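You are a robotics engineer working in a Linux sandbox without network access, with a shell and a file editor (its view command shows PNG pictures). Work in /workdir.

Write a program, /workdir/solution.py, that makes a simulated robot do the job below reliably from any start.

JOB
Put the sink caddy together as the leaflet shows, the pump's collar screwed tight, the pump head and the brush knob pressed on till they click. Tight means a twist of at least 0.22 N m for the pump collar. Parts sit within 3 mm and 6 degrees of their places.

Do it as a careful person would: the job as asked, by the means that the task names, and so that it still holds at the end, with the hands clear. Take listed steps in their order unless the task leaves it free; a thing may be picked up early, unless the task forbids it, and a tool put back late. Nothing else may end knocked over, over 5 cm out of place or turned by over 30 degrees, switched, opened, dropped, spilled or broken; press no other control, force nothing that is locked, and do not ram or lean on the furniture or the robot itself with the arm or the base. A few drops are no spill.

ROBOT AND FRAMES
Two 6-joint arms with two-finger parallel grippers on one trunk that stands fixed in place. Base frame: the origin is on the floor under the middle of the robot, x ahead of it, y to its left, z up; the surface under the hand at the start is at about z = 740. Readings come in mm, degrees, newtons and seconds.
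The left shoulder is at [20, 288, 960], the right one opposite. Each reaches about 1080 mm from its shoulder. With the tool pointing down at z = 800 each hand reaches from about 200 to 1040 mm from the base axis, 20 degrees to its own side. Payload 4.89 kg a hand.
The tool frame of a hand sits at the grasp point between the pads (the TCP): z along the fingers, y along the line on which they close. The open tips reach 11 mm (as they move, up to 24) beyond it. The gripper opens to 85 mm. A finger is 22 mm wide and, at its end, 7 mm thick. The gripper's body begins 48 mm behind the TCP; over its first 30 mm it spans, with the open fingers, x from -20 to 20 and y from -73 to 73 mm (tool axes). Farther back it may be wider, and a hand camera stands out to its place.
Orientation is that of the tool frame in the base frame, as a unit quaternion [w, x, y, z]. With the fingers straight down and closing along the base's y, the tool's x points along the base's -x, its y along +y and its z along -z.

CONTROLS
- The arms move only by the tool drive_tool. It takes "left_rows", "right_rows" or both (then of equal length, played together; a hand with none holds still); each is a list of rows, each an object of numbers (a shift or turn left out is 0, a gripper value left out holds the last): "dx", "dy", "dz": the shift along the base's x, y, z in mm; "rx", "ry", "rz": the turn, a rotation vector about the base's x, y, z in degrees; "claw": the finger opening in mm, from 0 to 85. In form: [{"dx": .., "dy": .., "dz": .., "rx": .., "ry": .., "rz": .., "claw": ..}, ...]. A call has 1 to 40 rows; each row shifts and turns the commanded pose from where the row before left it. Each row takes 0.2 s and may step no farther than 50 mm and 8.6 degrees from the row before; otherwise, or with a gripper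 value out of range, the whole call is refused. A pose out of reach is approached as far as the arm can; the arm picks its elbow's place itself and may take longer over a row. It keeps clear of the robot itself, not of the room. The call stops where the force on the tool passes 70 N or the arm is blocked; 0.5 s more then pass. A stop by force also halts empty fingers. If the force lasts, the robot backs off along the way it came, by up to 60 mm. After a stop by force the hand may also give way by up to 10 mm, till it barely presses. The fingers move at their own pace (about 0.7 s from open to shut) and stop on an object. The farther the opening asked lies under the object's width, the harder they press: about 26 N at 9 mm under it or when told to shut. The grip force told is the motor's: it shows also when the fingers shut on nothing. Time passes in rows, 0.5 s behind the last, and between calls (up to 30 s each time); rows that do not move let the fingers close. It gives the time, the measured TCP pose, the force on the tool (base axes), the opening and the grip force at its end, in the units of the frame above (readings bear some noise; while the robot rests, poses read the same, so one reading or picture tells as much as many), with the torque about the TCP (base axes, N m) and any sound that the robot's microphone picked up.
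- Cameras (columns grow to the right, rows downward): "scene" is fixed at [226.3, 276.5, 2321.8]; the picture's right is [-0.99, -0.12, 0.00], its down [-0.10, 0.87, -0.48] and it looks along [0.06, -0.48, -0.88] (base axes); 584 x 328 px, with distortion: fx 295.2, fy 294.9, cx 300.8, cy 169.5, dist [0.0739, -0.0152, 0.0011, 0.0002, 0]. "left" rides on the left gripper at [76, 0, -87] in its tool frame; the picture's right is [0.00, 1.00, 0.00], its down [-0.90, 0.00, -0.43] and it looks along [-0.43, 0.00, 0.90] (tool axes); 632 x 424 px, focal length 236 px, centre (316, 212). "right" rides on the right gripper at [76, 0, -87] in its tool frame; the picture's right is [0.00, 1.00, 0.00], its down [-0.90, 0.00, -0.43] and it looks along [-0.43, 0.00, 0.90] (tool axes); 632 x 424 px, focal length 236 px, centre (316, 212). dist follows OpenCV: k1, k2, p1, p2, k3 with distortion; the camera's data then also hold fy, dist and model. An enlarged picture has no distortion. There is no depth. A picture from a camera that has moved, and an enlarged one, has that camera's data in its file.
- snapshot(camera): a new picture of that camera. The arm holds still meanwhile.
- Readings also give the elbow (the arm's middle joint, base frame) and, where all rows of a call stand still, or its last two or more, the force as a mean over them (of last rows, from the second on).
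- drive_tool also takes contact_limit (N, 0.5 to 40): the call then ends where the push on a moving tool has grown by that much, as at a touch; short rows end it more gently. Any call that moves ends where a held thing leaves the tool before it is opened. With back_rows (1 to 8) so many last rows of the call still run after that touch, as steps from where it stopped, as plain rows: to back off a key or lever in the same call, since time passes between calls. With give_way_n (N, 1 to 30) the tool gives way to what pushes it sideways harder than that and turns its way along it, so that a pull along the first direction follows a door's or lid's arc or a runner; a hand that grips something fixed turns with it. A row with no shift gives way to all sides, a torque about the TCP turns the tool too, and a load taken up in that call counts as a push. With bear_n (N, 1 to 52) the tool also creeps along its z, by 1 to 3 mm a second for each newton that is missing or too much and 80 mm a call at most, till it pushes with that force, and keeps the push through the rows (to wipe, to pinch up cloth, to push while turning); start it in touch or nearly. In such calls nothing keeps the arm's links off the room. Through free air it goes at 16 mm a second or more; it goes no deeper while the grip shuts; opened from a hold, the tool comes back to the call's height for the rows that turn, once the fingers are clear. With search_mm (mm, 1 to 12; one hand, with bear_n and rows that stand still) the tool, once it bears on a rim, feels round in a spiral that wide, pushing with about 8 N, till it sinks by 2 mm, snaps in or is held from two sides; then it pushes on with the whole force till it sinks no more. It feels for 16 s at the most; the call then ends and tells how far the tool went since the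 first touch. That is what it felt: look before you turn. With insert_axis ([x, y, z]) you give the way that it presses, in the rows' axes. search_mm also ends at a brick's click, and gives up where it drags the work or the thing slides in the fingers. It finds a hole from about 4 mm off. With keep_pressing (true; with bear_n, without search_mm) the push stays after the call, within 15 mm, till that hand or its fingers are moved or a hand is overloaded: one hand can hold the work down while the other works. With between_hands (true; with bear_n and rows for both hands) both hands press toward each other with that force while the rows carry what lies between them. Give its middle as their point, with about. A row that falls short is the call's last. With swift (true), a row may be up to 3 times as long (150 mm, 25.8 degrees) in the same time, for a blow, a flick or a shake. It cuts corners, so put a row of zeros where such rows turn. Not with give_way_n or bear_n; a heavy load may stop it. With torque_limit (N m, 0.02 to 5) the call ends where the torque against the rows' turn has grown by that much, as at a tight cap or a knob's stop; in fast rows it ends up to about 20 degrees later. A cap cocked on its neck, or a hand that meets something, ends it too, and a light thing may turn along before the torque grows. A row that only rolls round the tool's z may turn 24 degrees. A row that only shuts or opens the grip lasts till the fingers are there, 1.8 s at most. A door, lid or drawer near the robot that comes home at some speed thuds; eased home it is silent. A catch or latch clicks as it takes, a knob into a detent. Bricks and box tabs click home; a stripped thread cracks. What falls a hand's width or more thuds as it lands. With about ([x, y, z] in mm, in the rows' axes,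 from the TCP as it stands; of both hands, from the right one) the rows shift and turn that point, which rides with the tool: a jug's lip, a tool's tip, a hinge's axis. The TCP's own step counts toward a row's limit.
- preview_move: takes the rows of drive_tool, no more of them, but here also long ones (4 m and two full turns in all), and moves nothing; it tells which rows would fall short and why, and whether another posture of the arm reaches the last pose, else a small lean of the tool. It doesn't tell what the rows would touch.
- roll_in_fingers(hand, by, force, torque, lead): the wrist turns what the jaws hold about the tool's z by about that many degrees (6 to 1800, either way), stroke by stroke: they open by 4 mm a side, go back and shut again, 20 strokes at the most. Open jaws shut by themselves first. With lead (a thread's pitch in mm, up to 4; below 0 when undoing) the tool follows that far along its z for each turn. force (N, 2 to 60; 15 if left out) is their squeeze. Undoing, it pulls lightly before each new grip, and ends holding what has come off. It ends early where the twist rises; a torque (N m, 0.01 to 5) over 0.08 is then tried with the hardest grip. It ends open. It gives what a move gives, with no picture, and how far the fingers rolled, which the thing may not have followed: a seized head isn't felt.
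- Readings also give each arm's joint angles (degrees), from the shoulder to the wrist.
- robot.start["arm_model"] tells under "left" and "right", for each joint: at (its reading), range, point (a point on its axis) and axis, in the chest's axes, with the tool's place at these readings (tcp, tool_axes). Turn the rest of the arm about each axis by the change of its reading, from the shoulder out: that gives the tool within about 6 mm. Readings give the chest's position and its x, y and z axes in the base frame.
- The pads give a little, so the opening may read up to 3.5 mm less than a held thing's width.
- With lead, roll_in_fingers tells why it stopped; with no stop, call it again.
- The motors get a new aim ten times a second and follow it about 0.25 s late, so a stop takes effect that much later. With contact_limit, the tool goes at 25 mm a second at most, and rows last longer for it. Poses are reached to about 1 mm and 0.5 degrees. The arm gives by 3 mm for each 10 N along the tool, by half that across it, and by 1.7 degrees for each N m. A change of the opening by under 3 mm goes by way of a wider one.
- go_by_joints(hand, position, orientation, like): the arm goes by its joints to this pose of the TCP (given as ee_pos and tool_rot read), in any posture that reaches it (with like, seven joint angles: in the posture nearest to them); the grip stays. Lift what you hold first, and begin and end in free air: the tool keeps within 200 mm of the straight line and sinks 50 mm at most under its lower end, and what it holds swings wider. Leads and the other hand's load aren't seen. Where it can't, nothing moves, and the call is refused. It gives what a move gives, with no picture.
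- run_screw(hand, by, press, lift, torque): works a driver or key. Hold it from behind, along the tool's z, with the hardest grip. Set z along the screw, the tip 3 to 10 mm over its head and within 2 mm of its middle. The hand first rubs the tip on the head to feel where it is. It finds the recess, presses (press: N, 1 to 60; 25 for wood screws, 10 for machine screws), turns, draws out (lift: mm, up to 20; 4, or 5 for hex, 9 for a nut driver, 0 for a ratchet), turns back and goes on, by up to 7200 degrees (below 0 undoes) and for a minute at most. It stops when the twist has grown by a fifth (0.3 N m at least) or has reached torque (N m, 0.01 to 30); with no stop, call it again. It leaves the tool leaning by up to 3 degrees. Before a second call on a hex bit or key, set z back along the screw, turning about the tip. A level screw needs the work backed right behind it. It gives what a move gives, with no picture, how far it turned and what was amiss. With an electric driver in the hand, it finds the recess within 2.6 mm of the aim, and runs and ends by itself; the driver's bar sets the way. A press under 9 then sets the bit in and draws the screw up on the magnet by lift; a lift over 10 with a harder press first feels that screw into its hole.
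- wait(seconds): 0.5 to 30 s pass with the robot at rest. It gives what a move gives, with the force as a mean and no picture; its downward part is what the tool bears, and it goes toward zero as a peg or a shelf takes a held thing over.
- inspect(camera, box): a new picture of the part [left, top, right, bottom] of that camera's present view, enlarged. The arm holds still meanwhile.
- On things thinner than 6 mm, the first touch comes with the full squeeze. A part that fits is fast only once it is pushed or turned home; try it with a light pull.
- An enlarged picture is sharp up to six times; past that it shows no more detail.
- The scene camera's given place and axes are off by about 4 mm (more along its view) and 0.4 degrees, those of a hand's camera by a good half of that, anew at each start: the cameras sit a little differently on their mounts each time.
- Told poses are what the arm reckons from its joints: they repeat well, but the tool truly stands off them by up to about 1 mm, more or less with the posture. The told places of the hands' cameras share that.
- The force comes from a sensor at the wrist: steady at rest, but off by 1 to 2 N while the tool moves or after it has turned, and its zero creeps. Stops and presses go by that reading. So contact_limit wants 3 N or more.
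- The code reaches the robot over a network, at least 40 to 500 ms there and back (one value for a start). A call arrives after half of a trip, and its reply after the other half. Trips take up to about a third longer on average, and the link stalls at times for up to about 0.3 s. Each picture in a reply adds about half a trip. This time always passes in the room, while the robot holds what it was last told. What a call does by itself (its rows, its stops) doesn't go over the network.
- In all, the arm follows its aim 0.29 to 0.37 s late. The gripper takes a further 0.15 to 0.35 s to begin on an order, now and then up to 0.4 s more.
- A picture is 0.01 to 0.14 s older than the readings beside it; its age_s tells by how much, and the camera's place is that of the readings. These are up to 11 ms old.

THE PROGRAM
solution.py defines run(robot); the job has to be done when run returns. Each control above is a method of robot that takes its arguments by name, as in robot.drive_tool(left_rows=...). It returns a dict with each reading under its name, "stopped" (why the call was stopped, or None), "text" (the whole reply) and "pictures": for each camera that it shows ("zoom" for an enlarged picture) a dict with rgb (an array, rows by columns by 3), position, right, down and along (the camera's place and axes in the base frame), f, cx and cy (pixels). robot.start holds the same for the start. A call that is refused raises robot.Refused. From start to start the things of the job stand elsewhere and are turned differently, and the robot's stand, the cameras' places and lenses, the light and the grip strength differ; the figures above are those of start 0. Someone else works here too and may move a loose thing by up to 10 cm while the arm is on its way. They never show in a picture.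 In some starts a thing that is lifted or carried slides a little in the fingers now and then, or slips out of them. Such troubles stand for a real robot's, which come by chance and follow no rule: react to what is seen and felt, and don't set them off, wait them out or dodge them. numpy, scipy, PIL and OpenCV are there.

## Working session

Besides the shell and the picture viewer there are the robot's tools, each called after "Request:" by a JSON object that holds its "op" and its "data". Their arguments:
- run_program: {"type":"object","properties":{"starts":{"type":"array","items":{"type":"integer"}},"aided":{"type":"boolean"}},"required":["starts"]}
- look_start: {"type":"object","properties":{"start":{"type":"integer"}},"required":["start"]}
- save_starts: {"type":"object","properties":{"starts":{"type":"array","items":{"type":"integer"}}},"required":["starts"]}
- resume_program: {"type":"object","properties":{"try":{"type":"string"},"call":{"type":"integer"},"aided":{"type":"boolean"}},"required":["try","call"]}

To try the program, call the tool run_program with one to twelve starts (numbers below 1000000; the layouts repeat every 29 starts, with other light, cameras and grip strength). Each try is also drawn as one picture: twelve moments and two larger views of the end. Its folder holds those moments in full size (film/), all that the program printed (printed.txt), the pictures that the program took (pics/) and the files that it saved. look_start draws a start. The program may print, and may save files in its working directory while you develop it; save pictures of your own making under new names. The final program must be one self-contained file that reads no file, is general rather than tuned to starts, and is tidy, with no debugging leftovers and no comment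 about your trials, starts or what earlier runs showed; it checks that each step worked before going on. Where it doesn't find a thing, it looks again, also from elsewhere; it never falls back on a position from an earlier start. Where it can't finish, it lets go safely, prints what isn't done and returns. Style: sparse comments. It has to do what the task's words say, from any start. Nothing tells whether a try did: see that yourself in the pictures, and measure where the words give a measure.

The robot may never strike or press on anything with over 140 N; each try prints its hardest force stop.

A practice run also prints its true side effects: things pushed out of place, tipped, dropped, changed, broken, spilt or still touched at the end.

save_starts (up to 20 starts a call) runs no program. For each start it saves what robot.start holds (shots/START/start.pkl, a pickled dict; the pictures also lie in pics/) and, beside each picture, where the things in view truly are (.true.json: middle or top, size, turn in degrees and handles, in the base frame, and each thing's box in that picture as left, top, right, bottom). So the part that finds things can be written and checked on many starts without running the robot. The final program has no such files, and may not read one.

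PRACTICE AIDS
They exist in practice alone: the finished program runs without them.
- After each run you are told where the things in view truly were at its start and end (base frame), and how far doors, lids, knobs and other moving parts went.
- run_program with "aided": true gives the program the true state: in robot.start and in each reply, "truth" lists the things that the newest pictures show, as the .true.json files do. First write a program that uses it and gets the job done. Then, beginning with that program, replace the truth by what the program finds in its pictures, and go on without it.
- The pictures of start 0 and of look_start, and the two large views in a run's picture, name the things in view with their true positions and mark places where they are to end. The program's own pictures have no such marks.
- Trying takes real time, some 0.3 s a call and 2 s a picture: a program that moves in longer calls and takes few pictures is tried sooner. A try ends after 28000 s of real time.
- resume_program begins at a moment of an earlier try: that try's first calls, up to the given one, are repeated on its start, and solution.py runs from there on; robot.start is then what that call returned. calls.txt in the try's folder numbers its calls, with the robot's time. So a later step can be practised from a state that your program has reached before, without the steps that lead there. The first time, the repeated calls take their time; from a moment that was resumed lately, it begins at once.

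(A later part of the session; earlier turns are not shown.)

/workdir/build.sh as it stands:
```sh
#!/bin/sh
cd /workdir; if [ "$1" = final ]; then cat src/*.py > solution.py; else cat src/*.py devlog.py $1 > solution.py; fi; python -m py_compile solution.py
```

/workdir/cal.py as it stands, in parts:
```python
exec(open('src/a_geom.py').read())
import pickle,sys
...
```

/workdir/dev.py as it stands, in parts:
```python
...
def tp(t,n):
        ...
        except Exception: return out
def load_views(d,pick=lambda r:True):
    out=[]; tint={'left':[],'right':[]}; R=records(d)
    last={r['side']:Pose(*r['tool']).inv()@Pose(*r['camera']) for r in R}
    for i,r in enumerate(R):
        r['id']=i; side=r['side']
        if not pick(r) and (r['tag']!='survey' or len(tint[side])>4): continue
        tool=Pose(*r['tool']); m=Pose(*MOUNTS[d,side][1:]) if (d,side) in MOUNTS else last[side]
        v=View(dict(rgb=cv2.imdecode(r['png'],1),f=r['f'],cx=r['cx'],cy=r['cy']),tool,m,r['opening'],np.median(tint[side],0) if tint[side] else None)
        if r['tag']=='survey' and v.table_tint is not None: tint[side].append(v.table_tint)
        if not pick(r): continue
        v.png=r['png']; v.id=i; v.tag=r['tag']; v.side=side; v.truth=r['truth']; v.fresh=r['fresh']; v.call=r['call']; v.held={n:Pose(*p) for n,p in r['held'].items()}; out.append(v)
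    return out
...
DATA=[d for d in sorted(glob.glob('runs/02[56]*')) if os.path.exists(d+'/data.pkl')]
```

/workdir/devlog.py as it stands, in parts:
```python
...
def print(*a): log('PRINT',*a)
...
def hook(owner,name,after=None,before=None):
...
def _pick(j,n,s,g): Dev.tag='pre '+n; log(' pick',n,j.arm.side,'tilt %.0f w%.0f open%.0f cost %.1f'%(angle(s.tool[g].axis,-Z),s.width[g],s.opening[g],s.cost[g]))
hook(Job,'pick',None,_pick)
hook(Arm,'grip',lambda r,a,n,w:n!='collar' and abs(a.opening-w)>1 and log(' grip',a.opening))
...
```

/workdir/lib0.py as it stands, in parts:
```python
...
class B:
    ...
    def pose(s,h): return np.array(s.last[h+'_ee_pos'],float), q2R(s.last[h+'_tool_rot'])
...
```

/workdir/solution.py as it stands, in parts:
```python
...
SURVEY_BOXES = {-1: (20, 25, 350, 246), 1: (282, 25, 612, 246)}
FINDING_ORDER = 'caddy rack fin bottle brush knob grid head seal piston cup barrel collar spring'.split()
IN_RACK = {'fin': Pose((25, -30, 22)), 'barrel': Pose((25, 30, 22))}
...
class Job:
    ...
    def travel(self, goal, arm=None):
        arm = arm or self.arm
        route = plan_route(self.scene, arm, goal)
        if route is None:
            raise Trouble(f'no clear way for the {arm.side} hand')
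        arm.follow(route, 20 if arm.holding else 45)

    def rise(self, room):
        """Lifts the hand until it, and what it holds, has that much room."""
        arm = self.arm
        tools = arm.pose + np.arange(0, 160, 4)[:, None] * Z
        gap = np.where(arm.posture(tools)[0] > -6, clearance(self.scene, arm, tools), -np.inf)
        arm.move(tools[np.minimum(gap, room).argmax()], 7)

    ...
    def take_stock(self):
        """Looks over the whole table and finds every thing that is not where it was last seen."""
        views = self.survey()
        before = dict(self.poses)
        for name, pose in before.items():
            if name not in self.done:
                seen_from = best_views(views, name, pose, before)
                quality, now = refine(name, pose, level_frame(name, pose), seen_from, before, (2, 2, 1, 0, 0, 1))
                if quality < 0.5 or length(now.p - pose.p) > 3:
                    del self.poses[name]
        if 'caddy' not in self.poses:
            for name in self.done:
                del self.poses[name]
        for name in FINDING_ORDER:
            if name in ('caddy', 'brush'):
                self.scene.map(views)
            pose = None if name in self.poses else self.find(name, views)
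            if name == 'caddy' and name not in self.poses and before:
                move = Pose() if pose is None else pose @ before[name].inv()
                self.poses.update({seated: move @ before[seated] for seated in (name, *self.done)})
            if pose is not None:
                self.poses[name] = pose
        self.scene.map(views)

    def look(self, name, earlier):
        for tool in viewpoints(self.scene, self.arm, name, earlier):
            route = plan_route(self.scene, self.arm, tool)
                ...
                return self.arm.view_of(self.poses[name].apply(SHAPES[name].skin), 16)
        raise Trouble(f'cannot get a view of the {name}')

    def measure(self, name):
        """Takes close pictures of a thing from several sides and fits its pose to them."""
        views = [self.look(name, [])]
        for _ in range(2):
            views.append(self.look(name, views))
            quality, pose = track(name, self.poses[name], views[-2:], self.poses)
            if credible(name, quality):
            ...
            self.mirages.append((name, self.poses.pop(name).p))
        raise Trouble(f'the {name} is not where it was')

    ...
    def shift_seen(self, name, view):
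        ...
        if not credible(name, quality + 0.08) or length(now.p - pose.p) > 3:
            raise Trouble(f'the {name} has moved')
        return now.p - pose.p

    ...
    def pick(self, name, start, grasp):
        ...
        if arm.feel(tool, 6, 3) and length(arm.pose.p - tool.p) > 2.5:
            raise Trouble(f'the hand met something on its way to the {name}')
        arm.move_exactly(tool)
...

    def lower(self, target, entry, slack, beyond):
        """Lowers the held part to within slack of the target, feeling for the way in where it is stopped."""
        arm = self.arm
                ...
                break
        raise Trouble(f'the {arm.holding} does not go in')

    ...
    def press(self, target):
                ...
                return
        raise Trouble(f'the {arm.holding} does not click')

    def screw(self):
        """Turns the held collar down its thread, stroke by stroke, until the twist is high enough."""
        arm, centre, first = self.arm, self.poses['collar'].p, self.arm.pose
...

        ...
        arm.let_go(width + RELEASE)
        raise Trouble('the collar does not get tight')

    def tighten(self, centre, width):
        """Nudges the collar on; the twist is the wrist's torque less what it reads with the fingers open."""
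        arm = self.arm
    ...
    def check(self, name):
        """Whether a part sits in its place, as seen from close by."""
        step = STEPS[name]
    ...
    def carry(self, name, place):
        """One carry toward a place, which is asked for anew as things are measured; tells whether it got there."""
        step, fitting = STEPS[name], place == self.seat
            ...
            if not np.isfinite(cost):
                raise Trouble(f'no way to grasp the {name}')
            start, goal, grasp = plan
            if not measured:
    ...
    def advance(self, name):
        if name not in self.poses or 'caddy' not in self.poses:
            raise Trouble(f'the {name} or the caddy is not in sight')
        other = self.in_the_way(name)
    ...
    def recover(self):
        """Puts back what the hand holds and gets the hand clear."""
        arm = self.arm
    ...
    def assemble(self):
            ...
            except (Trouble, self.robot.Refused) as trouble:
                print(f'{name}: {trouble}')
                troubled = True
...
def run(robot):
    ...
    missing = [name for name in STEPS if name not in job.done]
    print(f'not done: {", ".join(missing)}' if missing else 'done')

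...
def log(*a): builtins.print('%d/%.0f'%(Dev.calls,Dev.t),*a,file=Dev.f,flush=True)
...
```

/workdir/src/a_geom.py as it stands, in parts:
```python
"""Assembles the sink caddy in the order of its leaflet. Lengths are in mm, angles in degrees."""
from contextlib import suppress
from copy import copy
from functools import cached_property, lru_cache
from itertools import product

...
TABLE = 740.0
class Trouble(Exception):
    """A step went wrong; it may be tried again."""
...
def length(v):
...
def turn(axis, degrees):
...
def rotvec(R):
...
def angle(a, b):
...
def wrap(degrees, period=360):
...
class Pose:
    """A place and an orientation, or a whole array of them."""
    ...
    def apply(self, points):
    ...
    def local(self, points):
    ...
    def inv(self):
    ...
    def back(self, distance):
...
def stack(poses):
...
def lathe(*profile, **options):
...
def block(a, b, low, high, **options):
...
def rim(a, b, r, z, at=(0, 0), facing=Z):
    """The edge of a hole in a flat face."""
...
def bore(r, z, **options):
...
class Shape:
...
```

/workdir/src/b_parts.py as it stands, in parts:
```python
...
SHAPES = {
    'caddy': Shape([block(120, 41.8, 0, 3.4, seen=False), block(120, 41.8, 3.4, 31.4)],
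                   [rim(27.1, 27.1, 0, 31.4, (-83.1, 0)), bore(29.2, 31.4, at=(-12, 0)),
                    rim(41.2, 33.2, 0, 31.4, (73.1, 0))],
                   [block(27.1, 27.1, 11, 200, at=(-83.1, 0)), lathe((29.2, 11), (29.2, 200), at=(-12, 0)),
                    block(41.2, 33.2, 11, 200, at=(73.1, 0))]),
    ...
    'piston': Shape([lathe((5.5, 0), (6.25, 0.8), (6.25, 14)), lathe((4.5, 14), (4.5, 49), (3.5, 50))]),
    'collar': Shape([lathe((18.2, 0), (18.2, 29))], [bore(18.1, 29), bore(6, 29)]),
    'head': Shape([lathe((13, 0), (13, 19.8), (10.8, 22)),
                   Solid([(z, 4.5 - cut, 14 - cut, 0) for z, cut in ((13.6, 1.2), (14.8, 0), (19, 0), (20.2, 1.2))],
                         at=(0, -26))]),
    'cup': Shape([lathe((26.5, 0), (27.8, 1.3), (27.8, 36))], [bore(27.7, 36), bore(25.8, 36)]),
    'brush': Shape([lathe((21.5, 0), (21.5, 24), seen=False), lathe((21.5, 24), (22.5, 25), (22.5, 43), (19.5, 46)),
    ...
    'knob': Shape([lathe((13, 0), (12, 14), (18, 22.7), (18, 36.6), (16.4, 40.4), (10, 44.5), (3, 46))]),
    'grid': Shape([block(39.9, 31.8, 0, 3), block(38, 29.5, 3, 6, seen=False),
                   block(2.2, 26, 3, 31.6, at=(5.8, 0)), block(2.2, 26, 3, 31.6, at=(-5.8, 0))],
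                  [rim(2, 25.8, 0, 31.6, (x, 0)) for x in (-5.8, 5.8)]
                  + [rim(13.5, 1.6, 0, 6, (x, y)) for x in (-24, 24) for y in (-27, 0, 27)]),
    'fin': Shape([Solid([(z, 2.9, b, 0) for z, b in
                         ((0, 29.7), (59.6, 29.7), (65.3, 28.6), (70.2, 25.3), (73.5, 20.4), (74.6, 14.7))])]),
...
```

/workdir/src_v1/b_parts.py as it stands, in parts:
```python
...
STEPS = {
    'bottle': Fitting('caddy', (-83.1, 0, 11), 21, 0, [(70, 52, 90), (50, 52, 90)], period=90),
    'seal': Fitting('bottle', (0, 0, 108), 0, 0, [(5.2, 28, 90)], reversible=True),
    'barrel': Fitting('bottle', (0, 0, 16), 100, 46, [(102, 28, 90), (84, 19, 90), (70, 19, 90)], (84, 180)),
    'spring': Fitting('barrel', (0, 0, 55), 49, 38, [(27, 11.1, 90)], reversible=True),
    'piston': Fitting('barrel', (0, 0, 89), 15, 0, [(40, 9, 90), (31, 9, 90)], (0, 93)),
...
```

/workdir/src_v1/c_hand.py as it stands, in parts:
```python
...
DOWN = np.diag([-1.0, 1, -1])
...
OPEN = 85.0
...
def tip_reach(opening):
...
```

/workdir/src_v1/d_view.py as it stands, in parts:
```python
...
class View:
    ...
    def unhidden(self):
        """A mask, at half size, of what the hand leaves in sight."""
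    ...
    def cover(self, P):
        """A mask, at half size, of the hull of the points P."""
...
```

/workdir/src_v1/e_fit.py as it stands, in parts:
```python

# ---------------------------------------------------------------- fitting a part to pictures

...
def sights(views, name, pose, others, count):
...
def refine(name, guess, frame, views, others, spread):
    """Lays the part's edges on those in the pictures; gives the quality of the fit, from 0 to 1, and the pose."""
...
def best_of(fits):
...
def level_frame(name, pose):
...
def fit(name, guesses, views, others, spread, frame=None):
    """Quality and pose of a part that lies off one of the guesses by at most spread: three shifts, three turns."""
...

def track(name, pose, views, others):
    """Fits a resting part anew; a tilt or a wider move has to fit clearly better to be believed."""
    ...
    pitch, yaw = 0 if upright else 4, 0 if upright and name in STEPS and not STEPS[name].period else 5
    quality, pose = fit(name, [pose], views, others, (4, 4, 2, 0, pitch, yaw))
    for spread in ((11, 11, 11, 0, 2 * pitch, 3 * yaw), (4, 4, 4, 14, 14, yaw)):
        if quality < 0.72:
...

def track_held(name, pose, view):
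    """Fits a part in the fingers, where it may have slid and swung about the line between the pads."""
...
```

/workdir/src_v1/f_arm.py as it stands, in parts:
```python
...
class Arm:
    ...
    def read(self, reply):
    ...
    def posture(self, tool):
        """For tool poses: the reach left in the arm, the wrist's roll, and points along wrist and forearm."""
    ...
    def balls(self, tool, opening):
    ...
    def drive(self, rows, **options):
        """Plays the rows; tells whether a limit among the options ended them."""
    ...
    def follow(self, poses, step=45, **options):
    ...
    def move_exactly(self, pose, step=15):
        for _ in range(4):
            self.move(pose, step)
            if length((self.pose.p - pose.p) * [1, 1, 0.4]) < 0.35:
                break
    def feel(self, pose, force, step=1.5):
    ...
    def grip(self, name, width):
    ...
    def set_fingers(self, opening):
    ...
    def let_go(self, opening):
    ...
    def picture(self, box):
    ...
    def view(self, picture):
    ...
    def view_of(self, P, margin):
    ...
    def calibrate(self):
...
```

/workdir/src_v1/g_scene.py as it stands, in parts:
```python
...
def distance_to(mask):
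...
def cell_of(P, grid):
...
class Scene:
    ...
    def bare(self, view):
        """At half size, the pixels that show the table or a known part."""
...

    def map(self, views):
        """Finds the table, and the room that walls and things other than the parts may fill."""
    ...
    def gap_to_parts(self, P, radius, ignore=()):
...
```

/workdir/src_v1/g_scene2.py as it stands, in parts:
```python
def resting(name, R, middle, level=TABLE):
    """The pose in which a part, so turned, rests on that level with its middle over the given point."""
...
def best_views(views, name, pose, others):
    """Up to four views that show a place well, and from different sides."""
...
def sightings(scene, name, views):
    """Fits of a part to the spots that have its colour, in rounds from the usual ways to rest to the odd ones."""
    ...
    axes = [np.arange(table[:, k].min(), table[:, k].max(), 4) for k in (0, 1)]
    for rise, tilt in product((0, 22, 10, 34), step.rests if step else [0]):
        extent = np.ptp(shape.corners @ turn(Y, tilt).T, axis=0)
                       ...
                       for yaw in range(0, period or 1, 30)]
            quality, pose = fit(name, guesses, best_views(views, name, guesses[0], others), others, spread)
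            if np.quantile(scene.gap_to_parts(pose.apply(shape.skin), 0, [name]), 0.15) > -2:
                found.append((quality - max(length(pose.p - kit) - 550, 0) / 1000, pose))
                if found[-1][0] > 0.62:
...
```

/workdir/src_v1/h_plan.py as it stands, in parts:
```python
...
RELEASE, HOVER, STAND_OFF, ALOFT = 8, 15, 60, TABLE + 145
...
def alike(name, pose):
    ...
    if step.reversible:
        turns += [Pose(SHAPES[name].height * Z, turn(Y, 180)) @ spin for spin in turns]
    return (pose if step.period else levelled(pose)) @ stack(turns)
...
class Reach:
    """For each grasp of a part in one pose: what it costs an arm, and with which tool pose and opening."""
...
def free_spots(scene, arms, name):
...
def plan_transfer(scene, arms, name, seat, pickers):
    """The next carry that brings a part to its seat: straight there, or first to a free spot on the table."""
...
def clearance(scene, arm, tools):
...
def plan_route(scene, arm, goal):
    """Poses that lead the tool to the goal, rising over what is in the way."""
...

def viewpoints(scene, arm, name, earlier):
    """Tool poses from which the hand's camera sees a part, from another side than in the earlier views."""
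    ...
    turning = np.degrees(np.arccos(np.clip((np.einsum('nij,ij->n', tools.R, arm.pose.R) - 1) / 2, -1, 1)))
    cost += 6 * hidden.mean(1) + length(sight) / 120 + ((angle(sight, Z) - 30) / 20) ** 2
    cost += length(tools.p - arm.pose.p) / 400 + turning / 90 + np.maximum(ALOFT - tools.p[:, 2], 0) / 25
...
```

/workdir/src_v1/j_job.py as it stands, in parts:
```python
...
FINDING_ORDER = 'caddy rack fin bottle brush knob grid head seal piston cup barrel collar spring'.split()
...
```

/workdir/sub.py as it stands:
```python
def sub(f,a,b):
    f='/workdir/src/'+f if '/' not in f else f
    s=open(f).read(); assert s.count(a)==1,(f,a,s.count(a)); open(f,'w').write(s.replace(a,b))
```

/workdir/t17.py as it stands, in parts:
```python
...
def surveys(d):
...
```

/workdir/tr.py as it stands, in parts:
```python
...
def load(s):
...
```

View /workdir/o.png

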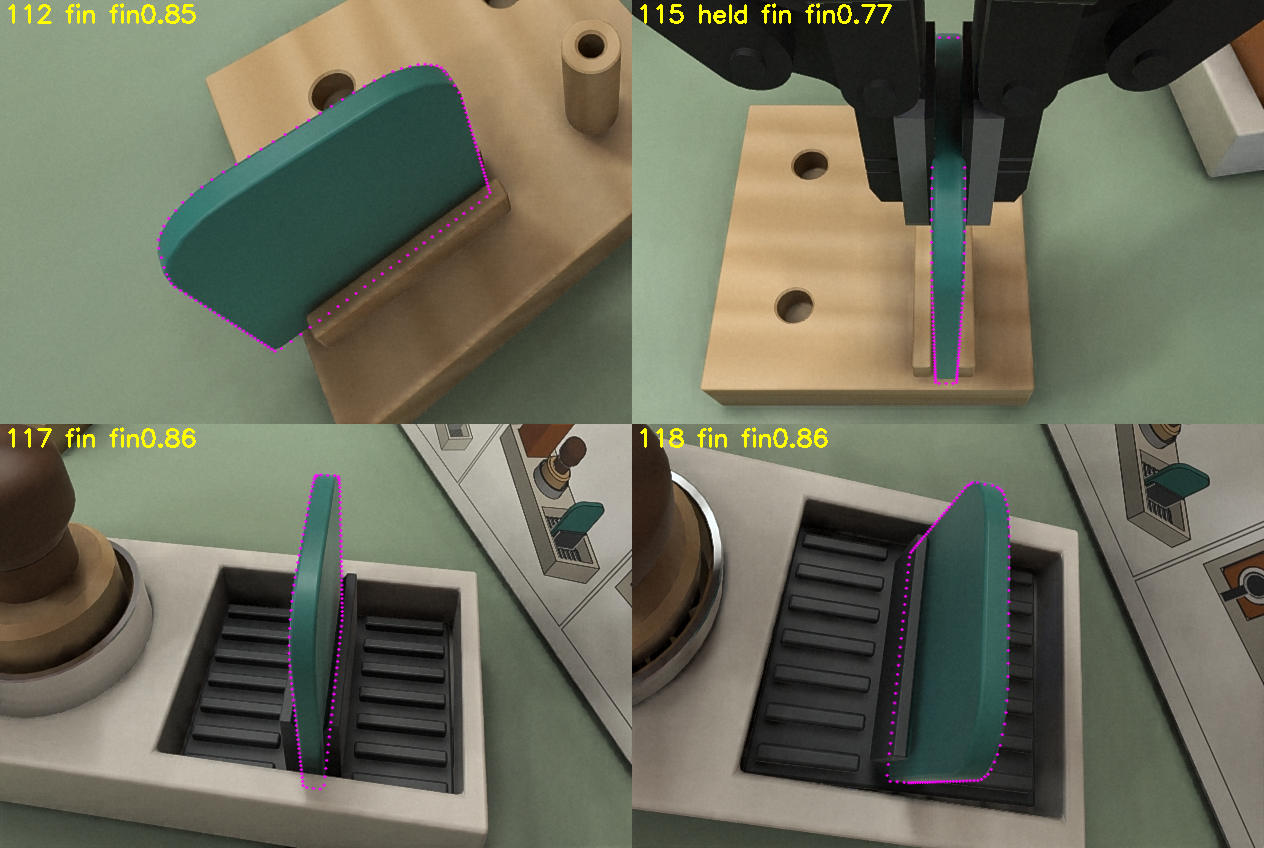

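```bash
cd /workdir && export OMP_NUM_THREADS=1; python - <<'E'
from sub import sub
sub('b_parts.py','''    'grid': Shape([block(39.9, 31.8, 0, 3), block(38, 29.5, 3, 6, seen=False),
                   block(2.2, 26, 3, 31.6, at=(5.8, 0)), block(2.2, 26, 3, 31.6, at=(-5.8, 0))],
                  [rim(2, 25.8, 0, 31.6, (x, 0)) for x in (-5.8, 5.8)]
                  + [rim(13.5, 1.6, 0, 6, (x, y)) for x in (-24, 24) for y in (-27, 0, 27)]),
''','''    'grid': Shape([block(39.9, 31.8, 0, 3), block(38, 29, 3, 6.4, seen=False),
                   block(1.6, 26, 3, 32, at=(6.4, 0)), block(1.6, 26, 3, 32, at=(-6.4, 0))],
                  [rim(1.6, 26, 0, 32, (x, 0)) for x in (-6.4, 6.4)]
                  + [rim(13.1, 1.5, 0, 6.4, (x, y)) for x in (-24.5, 24.5) for y in (-27, 0, 27)]),
''')
sub('b_parts.py',"""[bore(18.1, 29), bore(6, 29)]),""","""
                    [bore(18.1, 29), bore(6, 29), bore(18.1, 0, facing=-Z), bore(15, 0, facing=-Z)]),""")
sub('b_parts.py',"(18.2, 29))], \n","(18.2, 29))],\n")
sub('b_parts.py',"""[bore(27.7, 36), bore(25.8, 36)]),""","""[bore(27.7, 36), bore(25.8, 36)],
                 [lathe((25.8, 4), (25.8, 200))]),""")
sub('g_scene.py','''    def map(self, views):''','''    def apart(self, name, pose, view):
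        """The share of what a picture shows right round a part that is bare table or a known part."""
        hull = view.cover(pose.apply(SHAPES[name].corners))
        ring = (cv2.dilate(hull, None, iterations=int(3 * view.f / length(pose.p - view.camera.p)) + 1) > hull)
        return self.bare(view)[ring].sum() / (view.unhidden[ring].sum() + 1)

    def map(self, views):''')
E
cat > t20.py <<'E'
from t17 import *
REF=pickle.load(open('ref.pkl','rb'))
D=DATA+sorted(glob.glob('runs/027*'))
for d in D[int(sys.argv[1])::2]:
    R,S=surveys(d); ids=S[0][:24] if d not in DATA else sum(S,[])
    V=load_views(d,lambda r:r['id'] in ids); T=R[ids[-1]]['truth']; del R
    P={k:Pose(*v) for k,v in REF[d].items()} if d in REF else {k:tp(t,k) for k,t in T.items()}
    sc=Scene(); sc.map(V); out=d[-3:]
    for n in FINDING_ORDER:
        if n=='brush': sc.map(V)
        if n in ('cup','barrel','collar','spring'):
            g=sightings(sc,n,V); F=next(g)+next(g)+(next(g) if n in('barrel','collar') else [])
            c=P[n].apply(SHAPES[n].middle); out+=' | '+n[:3]
            for true in (1,0):
                q,p=best_of([(q,p) for q,p in F if (length(p.apply(SHAPES[n].middle)-c)<25)==true])
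                A=[sc.apart(n,p,v) for v in best_views(V,n,p,sc.poses)] if p is not None else []
                out+=' %2d(%2d,%2d%s)'%(q*100,99*np.mean(A or [0]),99*max(A or [0]),'c' if p is not None and cell_of(p.apply(SHAPES[n].middle),distance_to(sc.cluttered))<24 else ' ')
        sc.poses[n]=P[n]
    print(out,flush=True)
E
(python t20.py 0 > a0.txt 2>&1 &  python t20.py 1 > a1.txt 2>&1; wait); cat a0.txt a1.txt
```

```text
t93 | cup 69(98,98 ) 46(36,53c) | bar  0( 0, 0 ) 53(45,45c) | col 66(98,98 ) 61(50,58 ) | spr 77(98,98 ) 64(72,89 )
100 | cup 64(97,98 ) 48(26,29c) | bar 80(98,98 ) 55(43,45c) | col 60(98,98 ) 52(32,38c) | spr 78(98,98 ) 64(98,98 )
108 | cup 66(98,98 ) 48(32,35c) | bar  0( 0, 0 ) 57(57,58c) | col 67(98,98 ) 48(44,47c) | spr 78(98,98 ) 78( 0, 0 )
t89 | cup 72(98,98 ) 54(33,36c) | bar 85(98,98 ) 57(50,54c) | col 75(96,98 ) 55(33,39c) | spr 74(98,98 ) 59(51,52c)
t99 | cup 59(98,98 ) 50(24,34c) | bar 74(98,98 ) 47(53,57c) | col 48(98,98 ) 44(38,42c) | spr 66(98,98 ) 58(47,52c)
117 | cup 67(98,98 ) 48(44,51c) | bar  0( 0, 0 ) 56(42,43c) | col 73(98,98 ) 54(28,36c) | spr 80(98,98 ) 63(56,60c)
121 | cup 70(98,98 ) 47(24,27c) | bar  0( 0, 0 ) 58(50,52c) | col 67(98,98 ) 54(43,47c) | spr 82(98,98 ) 64(46,49c)
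130 | cup 67(93,98 ) 53(25,30c) | bar  0( 0, 0 ) 60(56,58c) | col 61(98,98 ) 53(27,30c) | spr 82(98,98 ) 62(59,60c)
t96 | cup 68(98,98 ) 53(52,52c) | bar  0( 0, 0 ) 62(79,83c) | col 69(98,98 ) 57(56,56c) | spr  0( 0, 0 ) 77(76,79c)
103 | cup 72(98,98 ) 50(26,53c) | bar  0( 0, 0 ) 57(52,53c) | col 64(98,98 ) 55(41,45c) | spr 83(98,98 ) 65(43,44c)
109 | cup 63(98,98 ) 41(21,27c) | bar  0( 0, 0 ) 51(41,42c) | col 54(98,98 ) 49(35,46c) | spr 70(98,98 ) 59(54,56c)
t98 | cup 69(98,98 ) 53(28,30 ) | bar  0( 0, 0 ) 56(46,53 ) | col 67(98,98 ) 53(35,40c) | spr 71(98,98 ) 60(43,44c)
116 | cup 70(98,98 ) 48(27,30c) | bar  0( 0, 0 ) 61(53,56c) | col 72(97,98 ) 55(25,29c) | spr 77(98,98 ) 66(41,42c)
118 | cup 72(98,98 ) 52(21,26c) | bar 86(98,98 ) 58(51,54c) | col 55(94,98 ) 55(36,39c) | spr 82(98,98 ) 62(52,55c)
122 | cup 70(98,98 ) 63(61,66 ) | bar  0( 0, 0 ) 57(66,82 ) | col 75(98,98 ) 56(66,66 ) | spr 85(98,98 ) 69(51,51 )
```

```bash
cd /workdir && export OMP_NUM_THREADS=1; python - <<'E'
from sub import sub
sub('g_scene.py','''    def apart(self, name, pose, view):
        """The share of what a picture shows right round a part that is bare table or a known part."""
        hull = view.cover(pose.apply(SHAPES[name].corners))
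        ring = (cv2.dilate(hull, None, iterations=int(3 * view.f / length(pose.p - view.camera.p)) + 1) > hull)
        return self.bare(view)[ring].sum() / (view.unhidden[ring].sum() + 1)
''','''    def apart(self, name, pose, views):
        """From 0 to 1, how far a part on the table has only bare table and known parts round it in the pictures."""
        corners, shares = pose.apply(SHAPES[name].corners), []
        if name not in STEPS or corners[:, 2].min() > TABLE + 8 or not views:
            return 1
        for view in views:
            hull = view.cover(corners)
            ring = cv2.dilate(hull, None, iterations=int(3 * view.f / length(pose.p - view.camera.p)) + 1) > hull
            shares.append(self.bare(view)[ring].sum() / (view.unhidden[ring].sum() + 1))
        return min(np.mean(shares) + 0.1, 1)
''')
sub('g_scene2.py','''            quality, pose = fit(name, guesses, best_views(views, name, guesses[0], others), others, spread)
            if np.quantile(scene.gap_to_parts(pose.apply(shape.skin), 0, [name]), 0.15) > -2:
''','''            seen_from = best_views(views, name, guesses[0], others)
            quality, pose = fit(name, guesses, seen_from, others, spread)
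            if np.quantile(scene.gap_to_parts(pose.apply(shape.skin), 0, [name]), 0.15) > -2:
                quality *= scene.apart(name, pose, seen_from) * (0.92 if rise or tilt != rests[0] else 1)
''')
sub('g_scene2.py','''    for rise, tilt in product((0, 22, 10, 34), step.rests if step else [0]):''','''    rests = step.rests if step else [0]
    for rise, tilt in product((0, 22, 10, 34), rests):''')
sub('e_fit.py','''    quality, pose = fit(name, [pose], views, others, (4, 4, 2, 0, pitch, yaw))
''','''    ways_up = [pose, pose @ flipped(name)] if name in ('collar', 'cup') else [pose]
    quality, pose = best_of(fit(name, [guess], views, others, (4, 4, 2, 0, pitch, yaw)) for guess in ways_up)
''')
sub('e_fit.py','''def track(name''','''def flipped(name):
    return Pose(SHAPES[name].height * Z, turn(Y, 180))


def track(name''')
sub('h_plan.py','[Pose(SHAPES[name].height * Z, turn(Y, 180)) @ spin','[flipped(name) @ spin')
sub('h_plan.py','def viewpoints(scene, arm, name, earlier):','def viewpoints(scene, arm, name, earlier, slant):')
sub('h_plan.py','((angle(sight, Z) - 30) / 20) ** 2','((angle(sight, Z) - slant) / (5 + slant / 2)) ** 2')
sub('f_arm.py','''        for _ in range(4):
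            self.move(pose, step)
            if length((self.pose.p - pose.p) * [1, 1, 0.4]) < 0.35:''','''        for _ in range(2):
            self.move(pose, step)
            if length((self.pose.p - pose.p) * [1, 1, 0.4]) < 0.55:''')
E
cat > src/j_job.py <<'E'


# ---------------------------------------------------------------- the job

# Places and leans of the right hand from which the table is surveyed; the left hand's are their mirror images.
SURVEY = ((490, -130, 15), (650, -110, 16), (800, -110, 25), (800, -350, 25), (650, -350, 16), (500, -360, 15))
SURVEY_SHIFTS = ((0, 0, 0), (-60, 50, -30), (-15, -60, 25))
SURVEY_BOXES = {-1: (20, 25, 350, 246), 1: (282, 25, 612, 246)}
FINDING_ORDER = 'caddy rack fin bottle brush knob grid head seal piston cup barrel collar spring'.split()
IN_RACK = {'fin': Pose((25, -30, 22)), 'barrel': Pose((25, 30, 22))}
HOPS = [r * turn(Z, a + b) @ X for r, count in ((1.1, 3), (2.2, 5)) for a in np.arange(count) * 180 / count
        for b in (0, 180)]
PITCH, THREAD, TWIST = 3, 9, 0.31
TRIES = 9


def credible(name, quality):
    return quality > (0.27 if name == 'spring' else 0.36)


class Job:
    def __init__(self, robot):
        self.robot = robot
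        self.arms = [Arm(robot, 'left'), Arm(robot, 'right')]
        self.arm = self.arms[0]
        self.scene = Scene()
        self.poses = self.scene.poses
        self.done, self.fastened, self.mirages = [], set(), []
        self.shifts, self.tries = cycle(SURVEY_SHIFTS), Counter()
        self.origin = self.fresh = None

    # ------------------------------------------------------------ moving

    def use(self, arm):
        if arm is not self.arm:
            self.park(self.arm)
            self.arm, self.fresh = arm, None

    def use_nearer(self, name):
        self.use(self.arms[int(self.poses[name].p[1] < 0)])

    def park(self, arm):
        self.travel(Pose(np.array([390, -440, 1060]) * arm.mirror, turn(Y, -15) @ DOWN), arm)

    def travel(self, goal, arm=None):
        arm = arm or self.arm
        route = plan_route(self.scene, arm, goal)
        if route is None:
            raise Trouble(f'no clear way for the {arm.side} hand')
        arm.follow(route, 20 if arm.holding else 45)

    def rise(self, room):
        """Lifts the hand until it, and what it holds, has that much room."""
        arm = self.arm
        tools = arm.pose + np.arange(0, 160, 4)[:, None] * Z
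        gap = np.where(arm.posture(tools)[0] > -6, clearance(self.scene, arm, tools), -np.inf)
        arm.move(tools[np.minimum(gap, room).argmax()], 7)

    def withdraw(self):
        arm = self.arm
        arm.let_go(arm.opening + RELEASE)
        tools = stack([arm.pose.back(d) for d in range(0, STAND_OFF + 1, 10)])
        gap = clearance(self.scene, arm, tools)
        arm.move(tools[np.cumprod(gap > min(gap[0], 0) - 3).sum() - 1], 8)
        self.rise(20)
        arm.set_fingers(OPEN)

    # ------------------------------------------------------------ looking

    def survey(self):
        views, shift = [], next(self.shifts)
        for arm in sorted(self.arms, key=lambda arm: arm is not self.arm):
            self.use(arm)
            own = []
            for x, y, lean in SURVEY:
                places = np.linspace((x, y, 1045), (x - 100, y, 1085), 5) + shift
                tools = Pose(places * arm.mirror, turn(Y, -lean) @ DOWN)
                tools = tools[(clearance(self.scene, arm, tools) > 15) & (arm.posture(tools)[0] > 0)]
                boxes = [box for side, box in SURVEY_BOXES.items()
                         if cell_of(places[0] * arm.mirror + (120, 110 * side, 0), self.scene.inland) > -60]
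                if boxes and len(tools):
                    self.travel(tools[0])
                    if arm.calibration < 0.88:
                        arm.calibrate()
                    own += [arm.view(arm.picture(box)) for box in boxes]
            tints_seen = [view.table_tint for view in own if view.table_tint is not None]
            arm.table_tint = np.median(tints_seen, 0) if tints_seen else None
            for view in own:
                view.camera = view.tool @ arm.mount
            views += own
        return views

    def find(self, name, views):
        """The likeliest pose of a thing in the survey's pictures; places that were disproved count for less."""
        def rated(fits):
            return [(quality - 0.3 * sum(n == name and length(p - pose.p) < 12 for n, p in self.mirages), pose)
                    for quality, pose in fits]

        likely = [self.poses['rack'] @ IN_RACK[name]] if name in IN_RACK and 'rack' in self.poses else []
        found = [(0.4, guess) for guess in likely]
        if self.tries[name] > 1 and STEPS[name].parent in self.poses and name != 'spring':
            likely.append(self.seat(name))
        found += [track(name, guess, best_views(views, name, guess, self.poses), self.poses) for guess in likely]
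        found, rounds = rated(found), sightings(self.scene, name, views)
        while best_of(found)[0] < 0.58 and (fits := next(rounds, None)) is not None:
            found += rated(fits)
        quality, pose = best_of(found)
        return pose if quality > 0.35 else None

    def in_place(self, name, views, others):
        pose = others[name]
        seen_from = best_views(views, name, pose, others)
        quality, now = refine(name, pose, level_frame(name, pose), seen_from, others, (2, 2, 1, 0, 0, 1))
        return quality > 0.5 and length(now.p - pose.p) < 3

    def take_stock(self):
        """Looks over the whole table and finds every thing that is not where it was last seen."""
        views = self.survey()
        before = dict(self.poses)
        for name in before:
            if name not in self.done and not self.in_place(name, views, before):
                del self.poses[name]
        if 'caddy' not in self.poses:
            for name in self.done:
                del self.poses[name]
        for name in FINDING_ORDER:
            if name in ('caddy', 'brush'):
                self.scene.map(views)
            pose = None if name in self.poses else self.find(name, views)
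            if name == 'caddy' and name not in self.poses and name in before:
                move = Pose() if pose is None else pose @ before[name].inv()
                self.poses.update({seated: move @ before[seated] for seated in (name, *self.done)})
            if pose is not None:
                self.poses[name] = pose
        self.scene.map(views)

    def look(self, name, earlier, slant=30):
        for tool in viewpoints(self.scene, self.arm, name, earlier, slant):
            route = plan_route(self.scene, self.arm, tool)
            if route is not None:
                self.arm.follow(route)
                return self.arm.view_of(self.poses[name].apply(SHAPES[name].skin), 16)
        raise Trouble(f'cannot get a view of the {name}')

    def forget(self, name):
        self.mirages.append((name, self.poses.pop(name).p))
        if name in self.done:
            self.done.remove(name)

    def measure(self, name):
        """Takes close pictures of a thing from several sides and fits its pose to them."""
        views = [self.look(name, [])]
        for _ in range(2):
            views.append(self.look(name, views))
            quality, pose = track(name, self.poses[name], views[-2:], self.poses)
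            if credible(name, quality * self.scene.apart(name, pose, views[-2:])):
                self.poses[name], self.fresh = pose, name
                return views[-2:]
        if name != 'caddy' or not self.done:
            self.forget(name)
        raise Trouble(f'the {name} is not where it was')

    def look_at_held(self, around=np.zeros((0, 3))):
        arm, name = self.arm, self.arm.holding
        view = arm.view_of(np.r_[(arm.pose @ arm.in_hand).apply(SHAPES[name].skin), around], 10)
        quality, pose = track_held(name, view.tool @ arm.in_hand, view, self.poses)
        if quality > 0.25:
            arm.in_hand = view.tool.inv() @ pose
        view.held = {name: view.tool @ arm.in_hand}
        return view

    def shift_seen(self, name, view):
        """How far one picture shows a thing off its known place; None if it is not about there."""
        pose = self.poses[name]
        if not sights([view], name, pose, self.poses, 300):
            return np.zeros(3)
        quality, now = refine(name, pose, level_frame(name, pose), [view], self.poses, (3, 3, 0.2, 0, 0, 0))
        return now.p - pose.p if credible(name, quality + 0.08) and length(now.p - pose.p) < 3 else None

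    # ------------------------------------------------------------ carrying

    def take(self, name, start, grasp):
        arm, tool = self.arm, start.tool[grasp]
        arm.set_fingers(start.opening[grasp])
        self.travel(tool.back(STAND_OFF))
        if self.shift_seen(name, arm.view_of(self.poses[name].apply(SHAPES[name].skin), 16)) is None:
            raise Trouble(f'the {name} has moved')
        if arm.feel(tool, 6, 3) and length(arm.pose.p - tool.p) > 2.5:
            raise Trouble(f'the hand met something on its way to the {name}')
        if length(arm.pose.p - tool.p) > 0.8:
            arm.move(tool)
        in_hand = arm.pose.inv() @ start.part[grasp]
        arm.grip(name, start.width[grasp])
        arm.in_hand = in_hand + ((tool.inv() @ start.part[grasp]).p - in_hand.p) * Y
        self.origin = start.part[grasp]

    def lower(self, target, entry, slack, beyond):
        """Lowers the held part to within slack of the target, feeling for the way in where it is stopped."""
        arm = self.arm
        height, lowest, hops = entry + 4, np.inf, []
        centre = shift = np.zeros(3)
        for count in range(26):
            tool = target @ arm.in_hand.inv() + shift
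            arm.move_exactly(tool + height * Z)
            touched = arm.feel(tool + -beyond * Z, 4)
            left = arm.pose.p[2] - tool.p[2]
            if not touched or left < slack:
                return
            arm.move(arm.pose + 2.5 * Z)
            if count % 5 == 0:
                self.look_at_held()
            height = (arm.pose @ arm.in_hand).p[2] - target.p[2]
            if left < lowest - 2:
                lowest, centre, hops = left, shift, [np.zeros(3), *HOPS]
            if not hops:
                break
            shift = centre + turn(Z, target.yaw) @ hops.pop(0)
        raise Trouble(f'the {arm.holding} does not go in')

    def set_down(self, target, entry=0):
        self.travel(target @ self.arm.in_hand.inv() + (entry + HOVER) * Z)
        self.look_at_held()
        self.lower(target, entry, 4, 1.5)
        self.leave()

    def leave(self):
        arm = self.arm
        if arm.holding:
            self.poses[arm.holding] = arm.pose @ arm.in_hand
        self.withdraw()

    # ------------------------------------------------------------ fitting

    def seat(self, name):
        step, fast = STEPS[name], name in self.fastened
        parent = self.seat('brush') if name == 'knob' and fast else self.poses[step.parent]
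        yaw = self.poses['grid' if name == 'fin' else 'caddy'].yaw
        return Pose(parent.apply(step.seat) - (name == 'collar' and fast) * THREAD * Z, turn(Z, yaw))

    def insert(self, name, target, drop):
        arm, step = self.arm, STEPS[name]
        self.travel(target @ arm.in_hand.inv() + (step.entry + HOVER) * Z)
        mouth = self.poses[step.parent].apply(SHAPES[step.parent].skin)
        distance = length(mouth - self.seat(name).p - step.entry * Z)
        view = self.look_at_held(mouth[distance < distance.min() + (65 if step.parent == 'caddy' else 40)])
        shift = self.shift_seen(step.parent, view)
        if shift is None and self.shift_seen('caddy', view) is None:
            raise Trouble('the caddy has moved')
        if shift is not None:
            target += shift / 2
        if self.scene.gap(*arm.balls(target @ arm.in_hand.inv() + drop * Z, arm.opening)).min() < -4:
            raise Trouble(f'the {name} has slid too far in the fingers')
        arm.sounds.clear()
        if step.snaps:
            self.lower(target, step.entry, step.entry - 3.5, 0)
            self.press(target)
        else:
            self.lower(target + drop * Z, step.entry - drop, 2.5, 0 if drop else 1.5)
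        self.poses[name] = arm.pose @ arm.in_hand + -drop * Z
        if name == 'collar':
            self.screw()
        self.withdraw()

    def press(self, target):
        arm = self.arm
        home = arm.pose + (target.p - (arm.pose @ arm.in_hand).p) * Z
        for force in (0, 12, 18, 25):
            if force:
                arm.feel(home + -0.4 * force * Z, force, 0.8)
                arm.move(arm.pose + 0.5 * Z)
            if any('snap' in sound or 'click' in sound for sound in arm.sounds):
                self.fastened.add(arm.holding)
                return
        raise Trouble(f'the {arm.holding} does not click')

    def screw(self):
        """Turns the held collar down its thread, stroke by stroke, until the twist is high enough."""
        arm, centre, first = self.arm, self.poses['collar'].p, self.arm.pose
        width = arm.width
        thread = np.clip(centre[2] - self.seat('collar').p[2] + THREAD, 1, THREAD)

        def at(degrees, sunk):
            return first.turned(turn(-Z, degrees), centre) + -min(sunk, thread) * Z

        def limit(way):
            tools = stack([at(way * degrees, thread) for degrees in range(10, 130, 10)])
            gap = self.scene.gap(*arm.balls(tools, width + RELEASE), ['collar']).min(1)
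            return way * 10 * np.cumprod((arm.posture(tools)[0] > 3) & (gap > 0)).sum()

        low, high = limit(-1), limit(1)
        free_run = (thread - 2) * 360 / PITCH
        now = turned = 0.0
        for _ in range(120):
            sunk = min(turned * PITCH / 360, thread - 1)
            if now > high - 12:
                arm.let_go(width + RELEASE)
                arm.follow([at(a, sunk) for a in np.linspace(now, low, int((now - low) / 8) + 2)[1:]])
                now = low
            if not arm.holding:
                arm.move_exactly(at(now, sunk))
                arm.grip('collar', width)
            swift = turned < free_run - 10
            way = min(high - now, free_run - turned if swift else 45)
            steps = np.linspace(0, way, int(way / (8 if swift else 1.3)) + 2)[1:]
            stopped = arm.follow([at(now + a, sunk + a * PITCH / 360) for a in steps],
                                 torque_limit=0.4 if swift else 0.13)
            if stopped:
                way = wrap(-rotvec(arm.pose.R @ at(now + way / 2, 0).R.T)[2]) + way / 2
            now, turned = now + way, turned + way
            self.poses['collar'] = Pose(centre - min(turned * PITCH / 360, thread) * Z)
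            if stopped and self.tighten(centre, width):
                self.fastened.add('collar')
                return
            if turned > free_run + 1000:
                break
        arm.let_go(width + RELEASE)
        raise Trouble('the collar does not get tight')

    def tighten(self, centre, width):
        """Nudges the collar on; the twist is the wrist's torque less what it reads with the fingers open."""
        arm = self.arm
        arm.let_go(width + RELEASE)
        arm.drive([{}] * 3)
        idle = arm.moment[2]
        arm.grip('collar', width)
        for _ in range(16):
            arm.follow([arm.pose.turned(turn(-Z, 0.8), centre)])
            if arm.moment[2] - idle > TWIST:
                break
        loaded = arm.moment[2]
        arm.let_go(width + RELEASE)
        arm.drive([{}] * 3)
        return loaded - arm.moment[2] > TWIST - 0.04

    def sits(self, name, leeway=1):
        """Whether a part, as last seen, is in its place."""
        step, pose, seat, middle = STEPS[name], self.poses[name], self.seat(name), SHAPES[name].height / 2 * Z
        off, lean = (pose.apply(middle) - seat.apply(middle)) / leeway, angle(pose.axis, Z)
        return (length(off[:2]) < (1.1 if name == 'piston' else 2.2) and abs(off[2]) < 2.5
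                and (min(lean, 180 - lean) if step.reversible else lean) < 4.5 * leeway
                and (not step.period or abs(wrap(pose.yaw - seat.yaw, step.period)) < 4.5 * leeway))

    def check(self, name):
        """Whether a part sits in its place, as seen from close by."""
        parent = STEPS[name].parent
        if name == 'spring':
            self.poses[name] = self.seat(name)
            self.look('barrel', [], 0)
            self.measure('barrel')
            return True
        views = self.measure(name)
        pose = self.poses[parent]
        quality, pose = refine(parent, pose, Pose(pose.p), views, self.poses, (2, 2, 0.6, 0, 0, 0))
        if quality > 0.5:
            self.poses[parent] = pose
        return self.sits(name)

    def carry(self, name, place):
        """One carry toward a place, which is asked for anew as things are measured; tells whether it got there."""
        step, fitting = STEPS[name], place == self.seat
        arms = self.arms
        for measured in (False, True):
            target = place(name)
            cost, *plan = plan_transfer(self.scene, self.arms, name, target, arms)
            if not np.isfinite(cost):
                self.use_nearer(name)
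                self.measure(name)
                print(f'{name}: no way to grasp it')
                return False
            start, goal, grasp = plan
            if not measured:
                self.use(start.arm)
                arms = [start.arm]
                if fitting and self.fresh != step.parent and goal.pose is target:
                    self.measure(step.parent)
                self.measure(name)
        self.take(name, start, grasp)
        if name in self.fastened:
            self.arm.feel(goal.tool[grasp] + (self.arm.pose.p - goal.tool[grasp].p) * Z, 6)
            self.leave()
        elif name == 'collar' and length(self.poses[name].p - target.p + 6 * Z) < 7:
            self.screw()
            self.withdraw()
        else:
            del self.poses[name]
            self.rise(16)
            self.look_at_held()
            if fitting and goal.pose is target:
                self.insert(name, goal.part[grasp], goal.drop[grasp])
            else:
                self.set_down(goal.part[grasp])
        return goal.pose is target

    def in_the_way(self, name):
        """A loose part that lies on the named one, in its place, or so near that the fingers cannot get at it."""
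        def graspable(part, *ignore):
            return any(np.isfinite(Reach(self.scene, arm, part, self.poses[part], ignore=ignore).cost).any()
                       for arm in self.arms)

        loose = [other for other in STEPS if other != name and other in self.poses and other not in self.done]
        ends = stack([self.poses[name], self.seat(name)])
        P = (ends[:, None] + np.arange(4, 70, 5)[:, None] * Z).apply(SHAPES[name].skin)
        for other in loose:
            if SHAPES[other].distance(self.poses[other].local(P)).min() < -1.5:
                return other
        if not graspable(name):
            return next((other for other in loose if graspable(name, other) and graspable(other)), None)

    def aside(self, name):
        return resting(name, turn(Y, STEPS[name].rests[0]), free_spots(self.scene, self.arms, name)[0])

    def advance(self, name):
        """Brings a part one move nearer to its place; tells whether it is seen to sit there."""
        if 'caddy' not in self.poses:
            raise Trouble('the caddy is not in sight')
        if name not in self.poses:
            self.poses[name] = self.seat(name)
            self.use_nearer(name)
            self.measure(name)
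        if self.sits(name, 2) and (name in self.fastened or not (STEPS[name].snaps or name == 'collar')):
            self.use_nearer(name)
            if self.check(name):
                return True
        other = self.in_the_way(name)
        if other:
            self.carry(other, self.aside)
        return not other and self.carry(name, self.seat) and self.check(name)

    def recover(self):
        """Puts back what the hand holds and gets the hand clear."""
        arm = self.arm
        self.fresh = None
        if arm.holding and arm.opening < arm.width - 4:
            self.poses.pop(arm.holding, None)
            arm.holding = None
        if arm.holding and arm.holding not in self.poses:
            with suppress(Trouble):
                self.rise(16)
                self.set_down(self.origin, 40 * (arm.holding in IN_RACK))
        self.leave()

    def work(self, in_doubt):
        """Fits the missing parts in their order; tells whether all are in."""
        while len(self.done) < len(STEPS):
            name = next(name for name in STEPS if name not in self.done)
            self.tries[name] += 1
            if self.tries[name] > TRIES:
                return False
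            try:
                if in_doubt:
                    self.take_stock()
                in_doubt = False
                if self.advance(name):
                    self.done.append(name)
            except (Trouble, self.robot.Refused) as trouble:
                print(f'{name}: {trouble}')
                in_doubt = True
                with suppress(Trouble):
                    self.recover()
        return True

    def assemble(self):
        self.scene.map([arm.view(self.robot.start['pictures'][arm.side]) for arm in self.arms])
        self.park(self.arms[1])
        if self.work(True):
            self.done = [name for name in self.done if not STEPS[name].snaps]
            self.work(False)
        self.park(self.arm)


def run(robot):
    job = Job(robot)
    try:
        job.assemble()
    except (Trouble, robot.Refused) as trouble:
        print(trouble)
    missing = [name for name in STEPS if name not in job.done]
    print(f'not done: {", ".join(missing)}' if missing else 'done')
E
python - <<'E'
from sub import sub
sub('a_geom.py','from contextlib','from collections import Counter\nfrom contextlib')
sub('a_geom.py','import product','import cycle, product')
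s=open('src/e_fit.py').read(); i=s.index('def track_held')
s=s[:i]+'''def track_held(name, pose, view, others):
    """Fits a part in the fingers, where it may have slid and swung about the line between the pads."""
    frame = view.tool.back(8 - tip_reach(view.opening))
    roll = 10 if name == 'head' else 0.4
    rock = 0.4 + roll * (1 - abs(frame.axis @ pose.axis))
    firm = refine(name, pose, frame, [view], others, (1, 0.8, 0.7, rock, 0.4, roll))
    loose = best_of([refine(name, firm[1], frame, [view], others, (3, 0.8, 3, 2, 5, max(roll, 2))),
                     fit(name, [pose], [view], others, (8, 0.8, 10, 2, 16, max(roll, 2)), frame)])
    return loose if loose[0] > firm[0] + 0.09 else firm
'''
open('src/e_fit.py','w').write(s)
E
./build.sh; python - <<'E'
from dev import *
import time
d='runs/027_start130'; V={v.id:v for v in load_views(d,lambda r:r['id'] in (64,65,71,72))}
for ids in ((64,65),(71,72)):
    vs=[V[i] for i in ids]; T=tp(vs[-1].truth['collar'],'collar')
    if ids[0]==71: T=Pose((633.5,91.1,756.3),turn(Z,-14)@turn(Y,90))
    F=[f for f in [pickle.load(ff) for ff in [open(d+'/fits.pkl','rb')]*36] if f[2]==list(ids)]; T=Pose(*F[0][4])
    for g in (T,T@flipped('collar')):
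        q,p=fit('collar',[g],vs,{},(4,4,2,0,4,5)); print(ids,q,p.axis,p.apply(SHAPES['collar'].middle)-vs[-1].truth['collar']['centre'])
d='runs/027_start121'
for v in load_views(d,lambda r:r['id'] in (108,109)):
    q,p=track_held('grid',v.held['grid'],v,{}); print(q,p.apply(SHAPES['grid'].middle)-v.truth['grid']['centre'],angle(p.axis,Z),v.truth['grid']['tilt'])
E
```

```text
(64, 65) 0.549551618666211 [-0.01 -0.   -1.  ] [-0.95 -0.28  0.2 ]
(64, 65) 0.7263888931102441 [0.01 0.   1.  ] [-1.01 -0.27  0.29]Traceback (most recent call last):
  File "<stdin>", line 7, in <module>
IndexError: list index out of range
```

```bash
cd /workdir && export OMP_NUM_THREADS=1; python - <<'E'
from sub import sub
sub('j_job.py','''                print(f'{name}: no way to grasp it')
                return False
''','''                raise Trouble(f'no way to grasp the {name}')
''')
sub('./devlog.py',"hook(Job,'pick',None,_pick)","hook(Job,'take',None,_pick)")
sub('./dev.py',"def load_views(","""def fits_of(d):
    out=[]; f=open(d+'/fits.pkl','rb')
    while True:
        try: out.append(pickle.load(f))
        except Exception: return out
def load_views(""")
E
./build.sh; ls runs/027_start121; python - <<'E'
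from dev import *
d='runs/027_start130'; V={v.id:v for v in load_views(d,lambda r:r['id'] in (71,72))}
for ids in ((71,72),):
    vs=[V[i] for i in ids]
    F=[f for f in fits_of(d) if f[2]==list(ids)]; T=Pose(*F[0][4])
    for g in (T,T@flipped('collar')):
        q,p=fit('collar',[g],vs,{},(4,4,2,0,4,5)); print(ids,q,p.axis,p.apply(SHAPES['collar'].middle)-vs[-1].truth['collar']['centre'])
d='runs/027_start121'
for v in load_views(d,lambda r:r['id'] in (108,109)):
    q,p=track_held('grid',v.held['grid'],v,{}); print(q,p.apply(SHAPES['grid'].middle)-v.truth['grid']['centre'],angle(p.axis,Z),v.truth['grid']['tilt'])
E
cat mock.py | head -50
```

```text
calls.txt
film
film.png
fits.pkl
log.txt
pics
printed.txt
solution.py
views.pkl
(71, 72) 0.30369960655262096 [ 1.   -0.03  0.06] [ 5.27  0.68 -2.28]
(71, 72) 0.5162078136055617 [-1.    0.02  0.  ] [-0.51  0.   -0.96]
0.7108938863216782 [1.04 0.7  0.16] 0.10020416396529838 0
0.7581068355554548 [-0.14  0.54  0.18] 7.361664892196818 7
import numpy as np, pickle, runpy, sys, os
from scipy.spatial.transform import Rotation as Rot
from tr import load
class Mock:
    class Refused(Exception): pass
    def __init__(s,k):
        s.start=pickle.load(open(f'/workdir/shots/{k}/start.pkl','rb')); s.start['truth']=list(load(k).values()); s.st={a:b for a,b in s.start.items() if a!='pictures'}; s.st['stopped']=None
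    def drive_tool(s,**k):
        for h in('left','right'):
            rows=k.get(h+'_rows') or []
            assert len(rows)<=40
            for r in rows:
                d=np.array([r.get(a,0) for a in('dx','dy','dz','rx','ry','rz')],float); assert np.linalg.norm(d[:3])<=50 and np.linalg.norm(d[3:])<=8.6
                s.st[h+'_ee_pos']=np.array(s.st[h+'_ee_pos'])+d[:3]; w,x,y,z=s.st[h+'_tool_rot']
                x,y,z,w=(Rot.from_rotvec(d[3:],degrees=True)*Rot.from_quat([x,y,z,w])).as_quat(); s.st[h+'_tool_rot']=[w,x,y,z]
                s.st[h+'_grip_width']=r.get('claw',s.st[h+'_grip_width']); s.st['time_s']+=.2
        return dict(s.st)
    def inspect(s,camera,box):
        p=dict(s.start['pictures'][camera]); w,x,y,z=s.st[camera+'_tool_rot']
        A=Rot.from_quat([x,y,z,w]).as_matrix()@np.array([[0,1,0],[-.9022,0,-.4314],[-.4314,0,.9022]]).T
        k=632/(box[2]-box[0]); p.update(right=A[:,0],down=A[:,1],along=A[:,2],f=235.6*k,cx=(316-box[0])*k,cy=(212-box[1])*k,rgb=np.full((424,632,3),(140,160,130),np.uint8))
        return dict(s.st,pictures={'zoom':p})
os.makedirs('/tmp/mock',exist_ok=True); m=Mock(int(sys.argv[1])); os.chdir('/tmp/mock')
runpy.run_path('/workdir/solution.py')['run'](m)
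```

```bash
cd /workdir && python -m pyflakes solution.py 2>&1 | head; cat > sm.sh <<'E'
#!/bin/sh
for d in runs/$1*; do s=${d##*start}; echo "--- $s L$((s%29)) $(grep END $d/log.txt | cut -c1-60)"; grep -E "PRINT|BAD|CRASH|Error|  !" $d/log.txt | grep -v "snap" | sed 's/  */ /g; s/PRINT //' | cut -c1-110 | head -${2:-8}; done
E
chmod +x sm.sh; free -m
```

```text
python3.13: No module named pyflakes
               total        used        free      shared  buff/cache   available
Mem:            3984         337        3166          13         710        3647
Swap:              0           0           0
```

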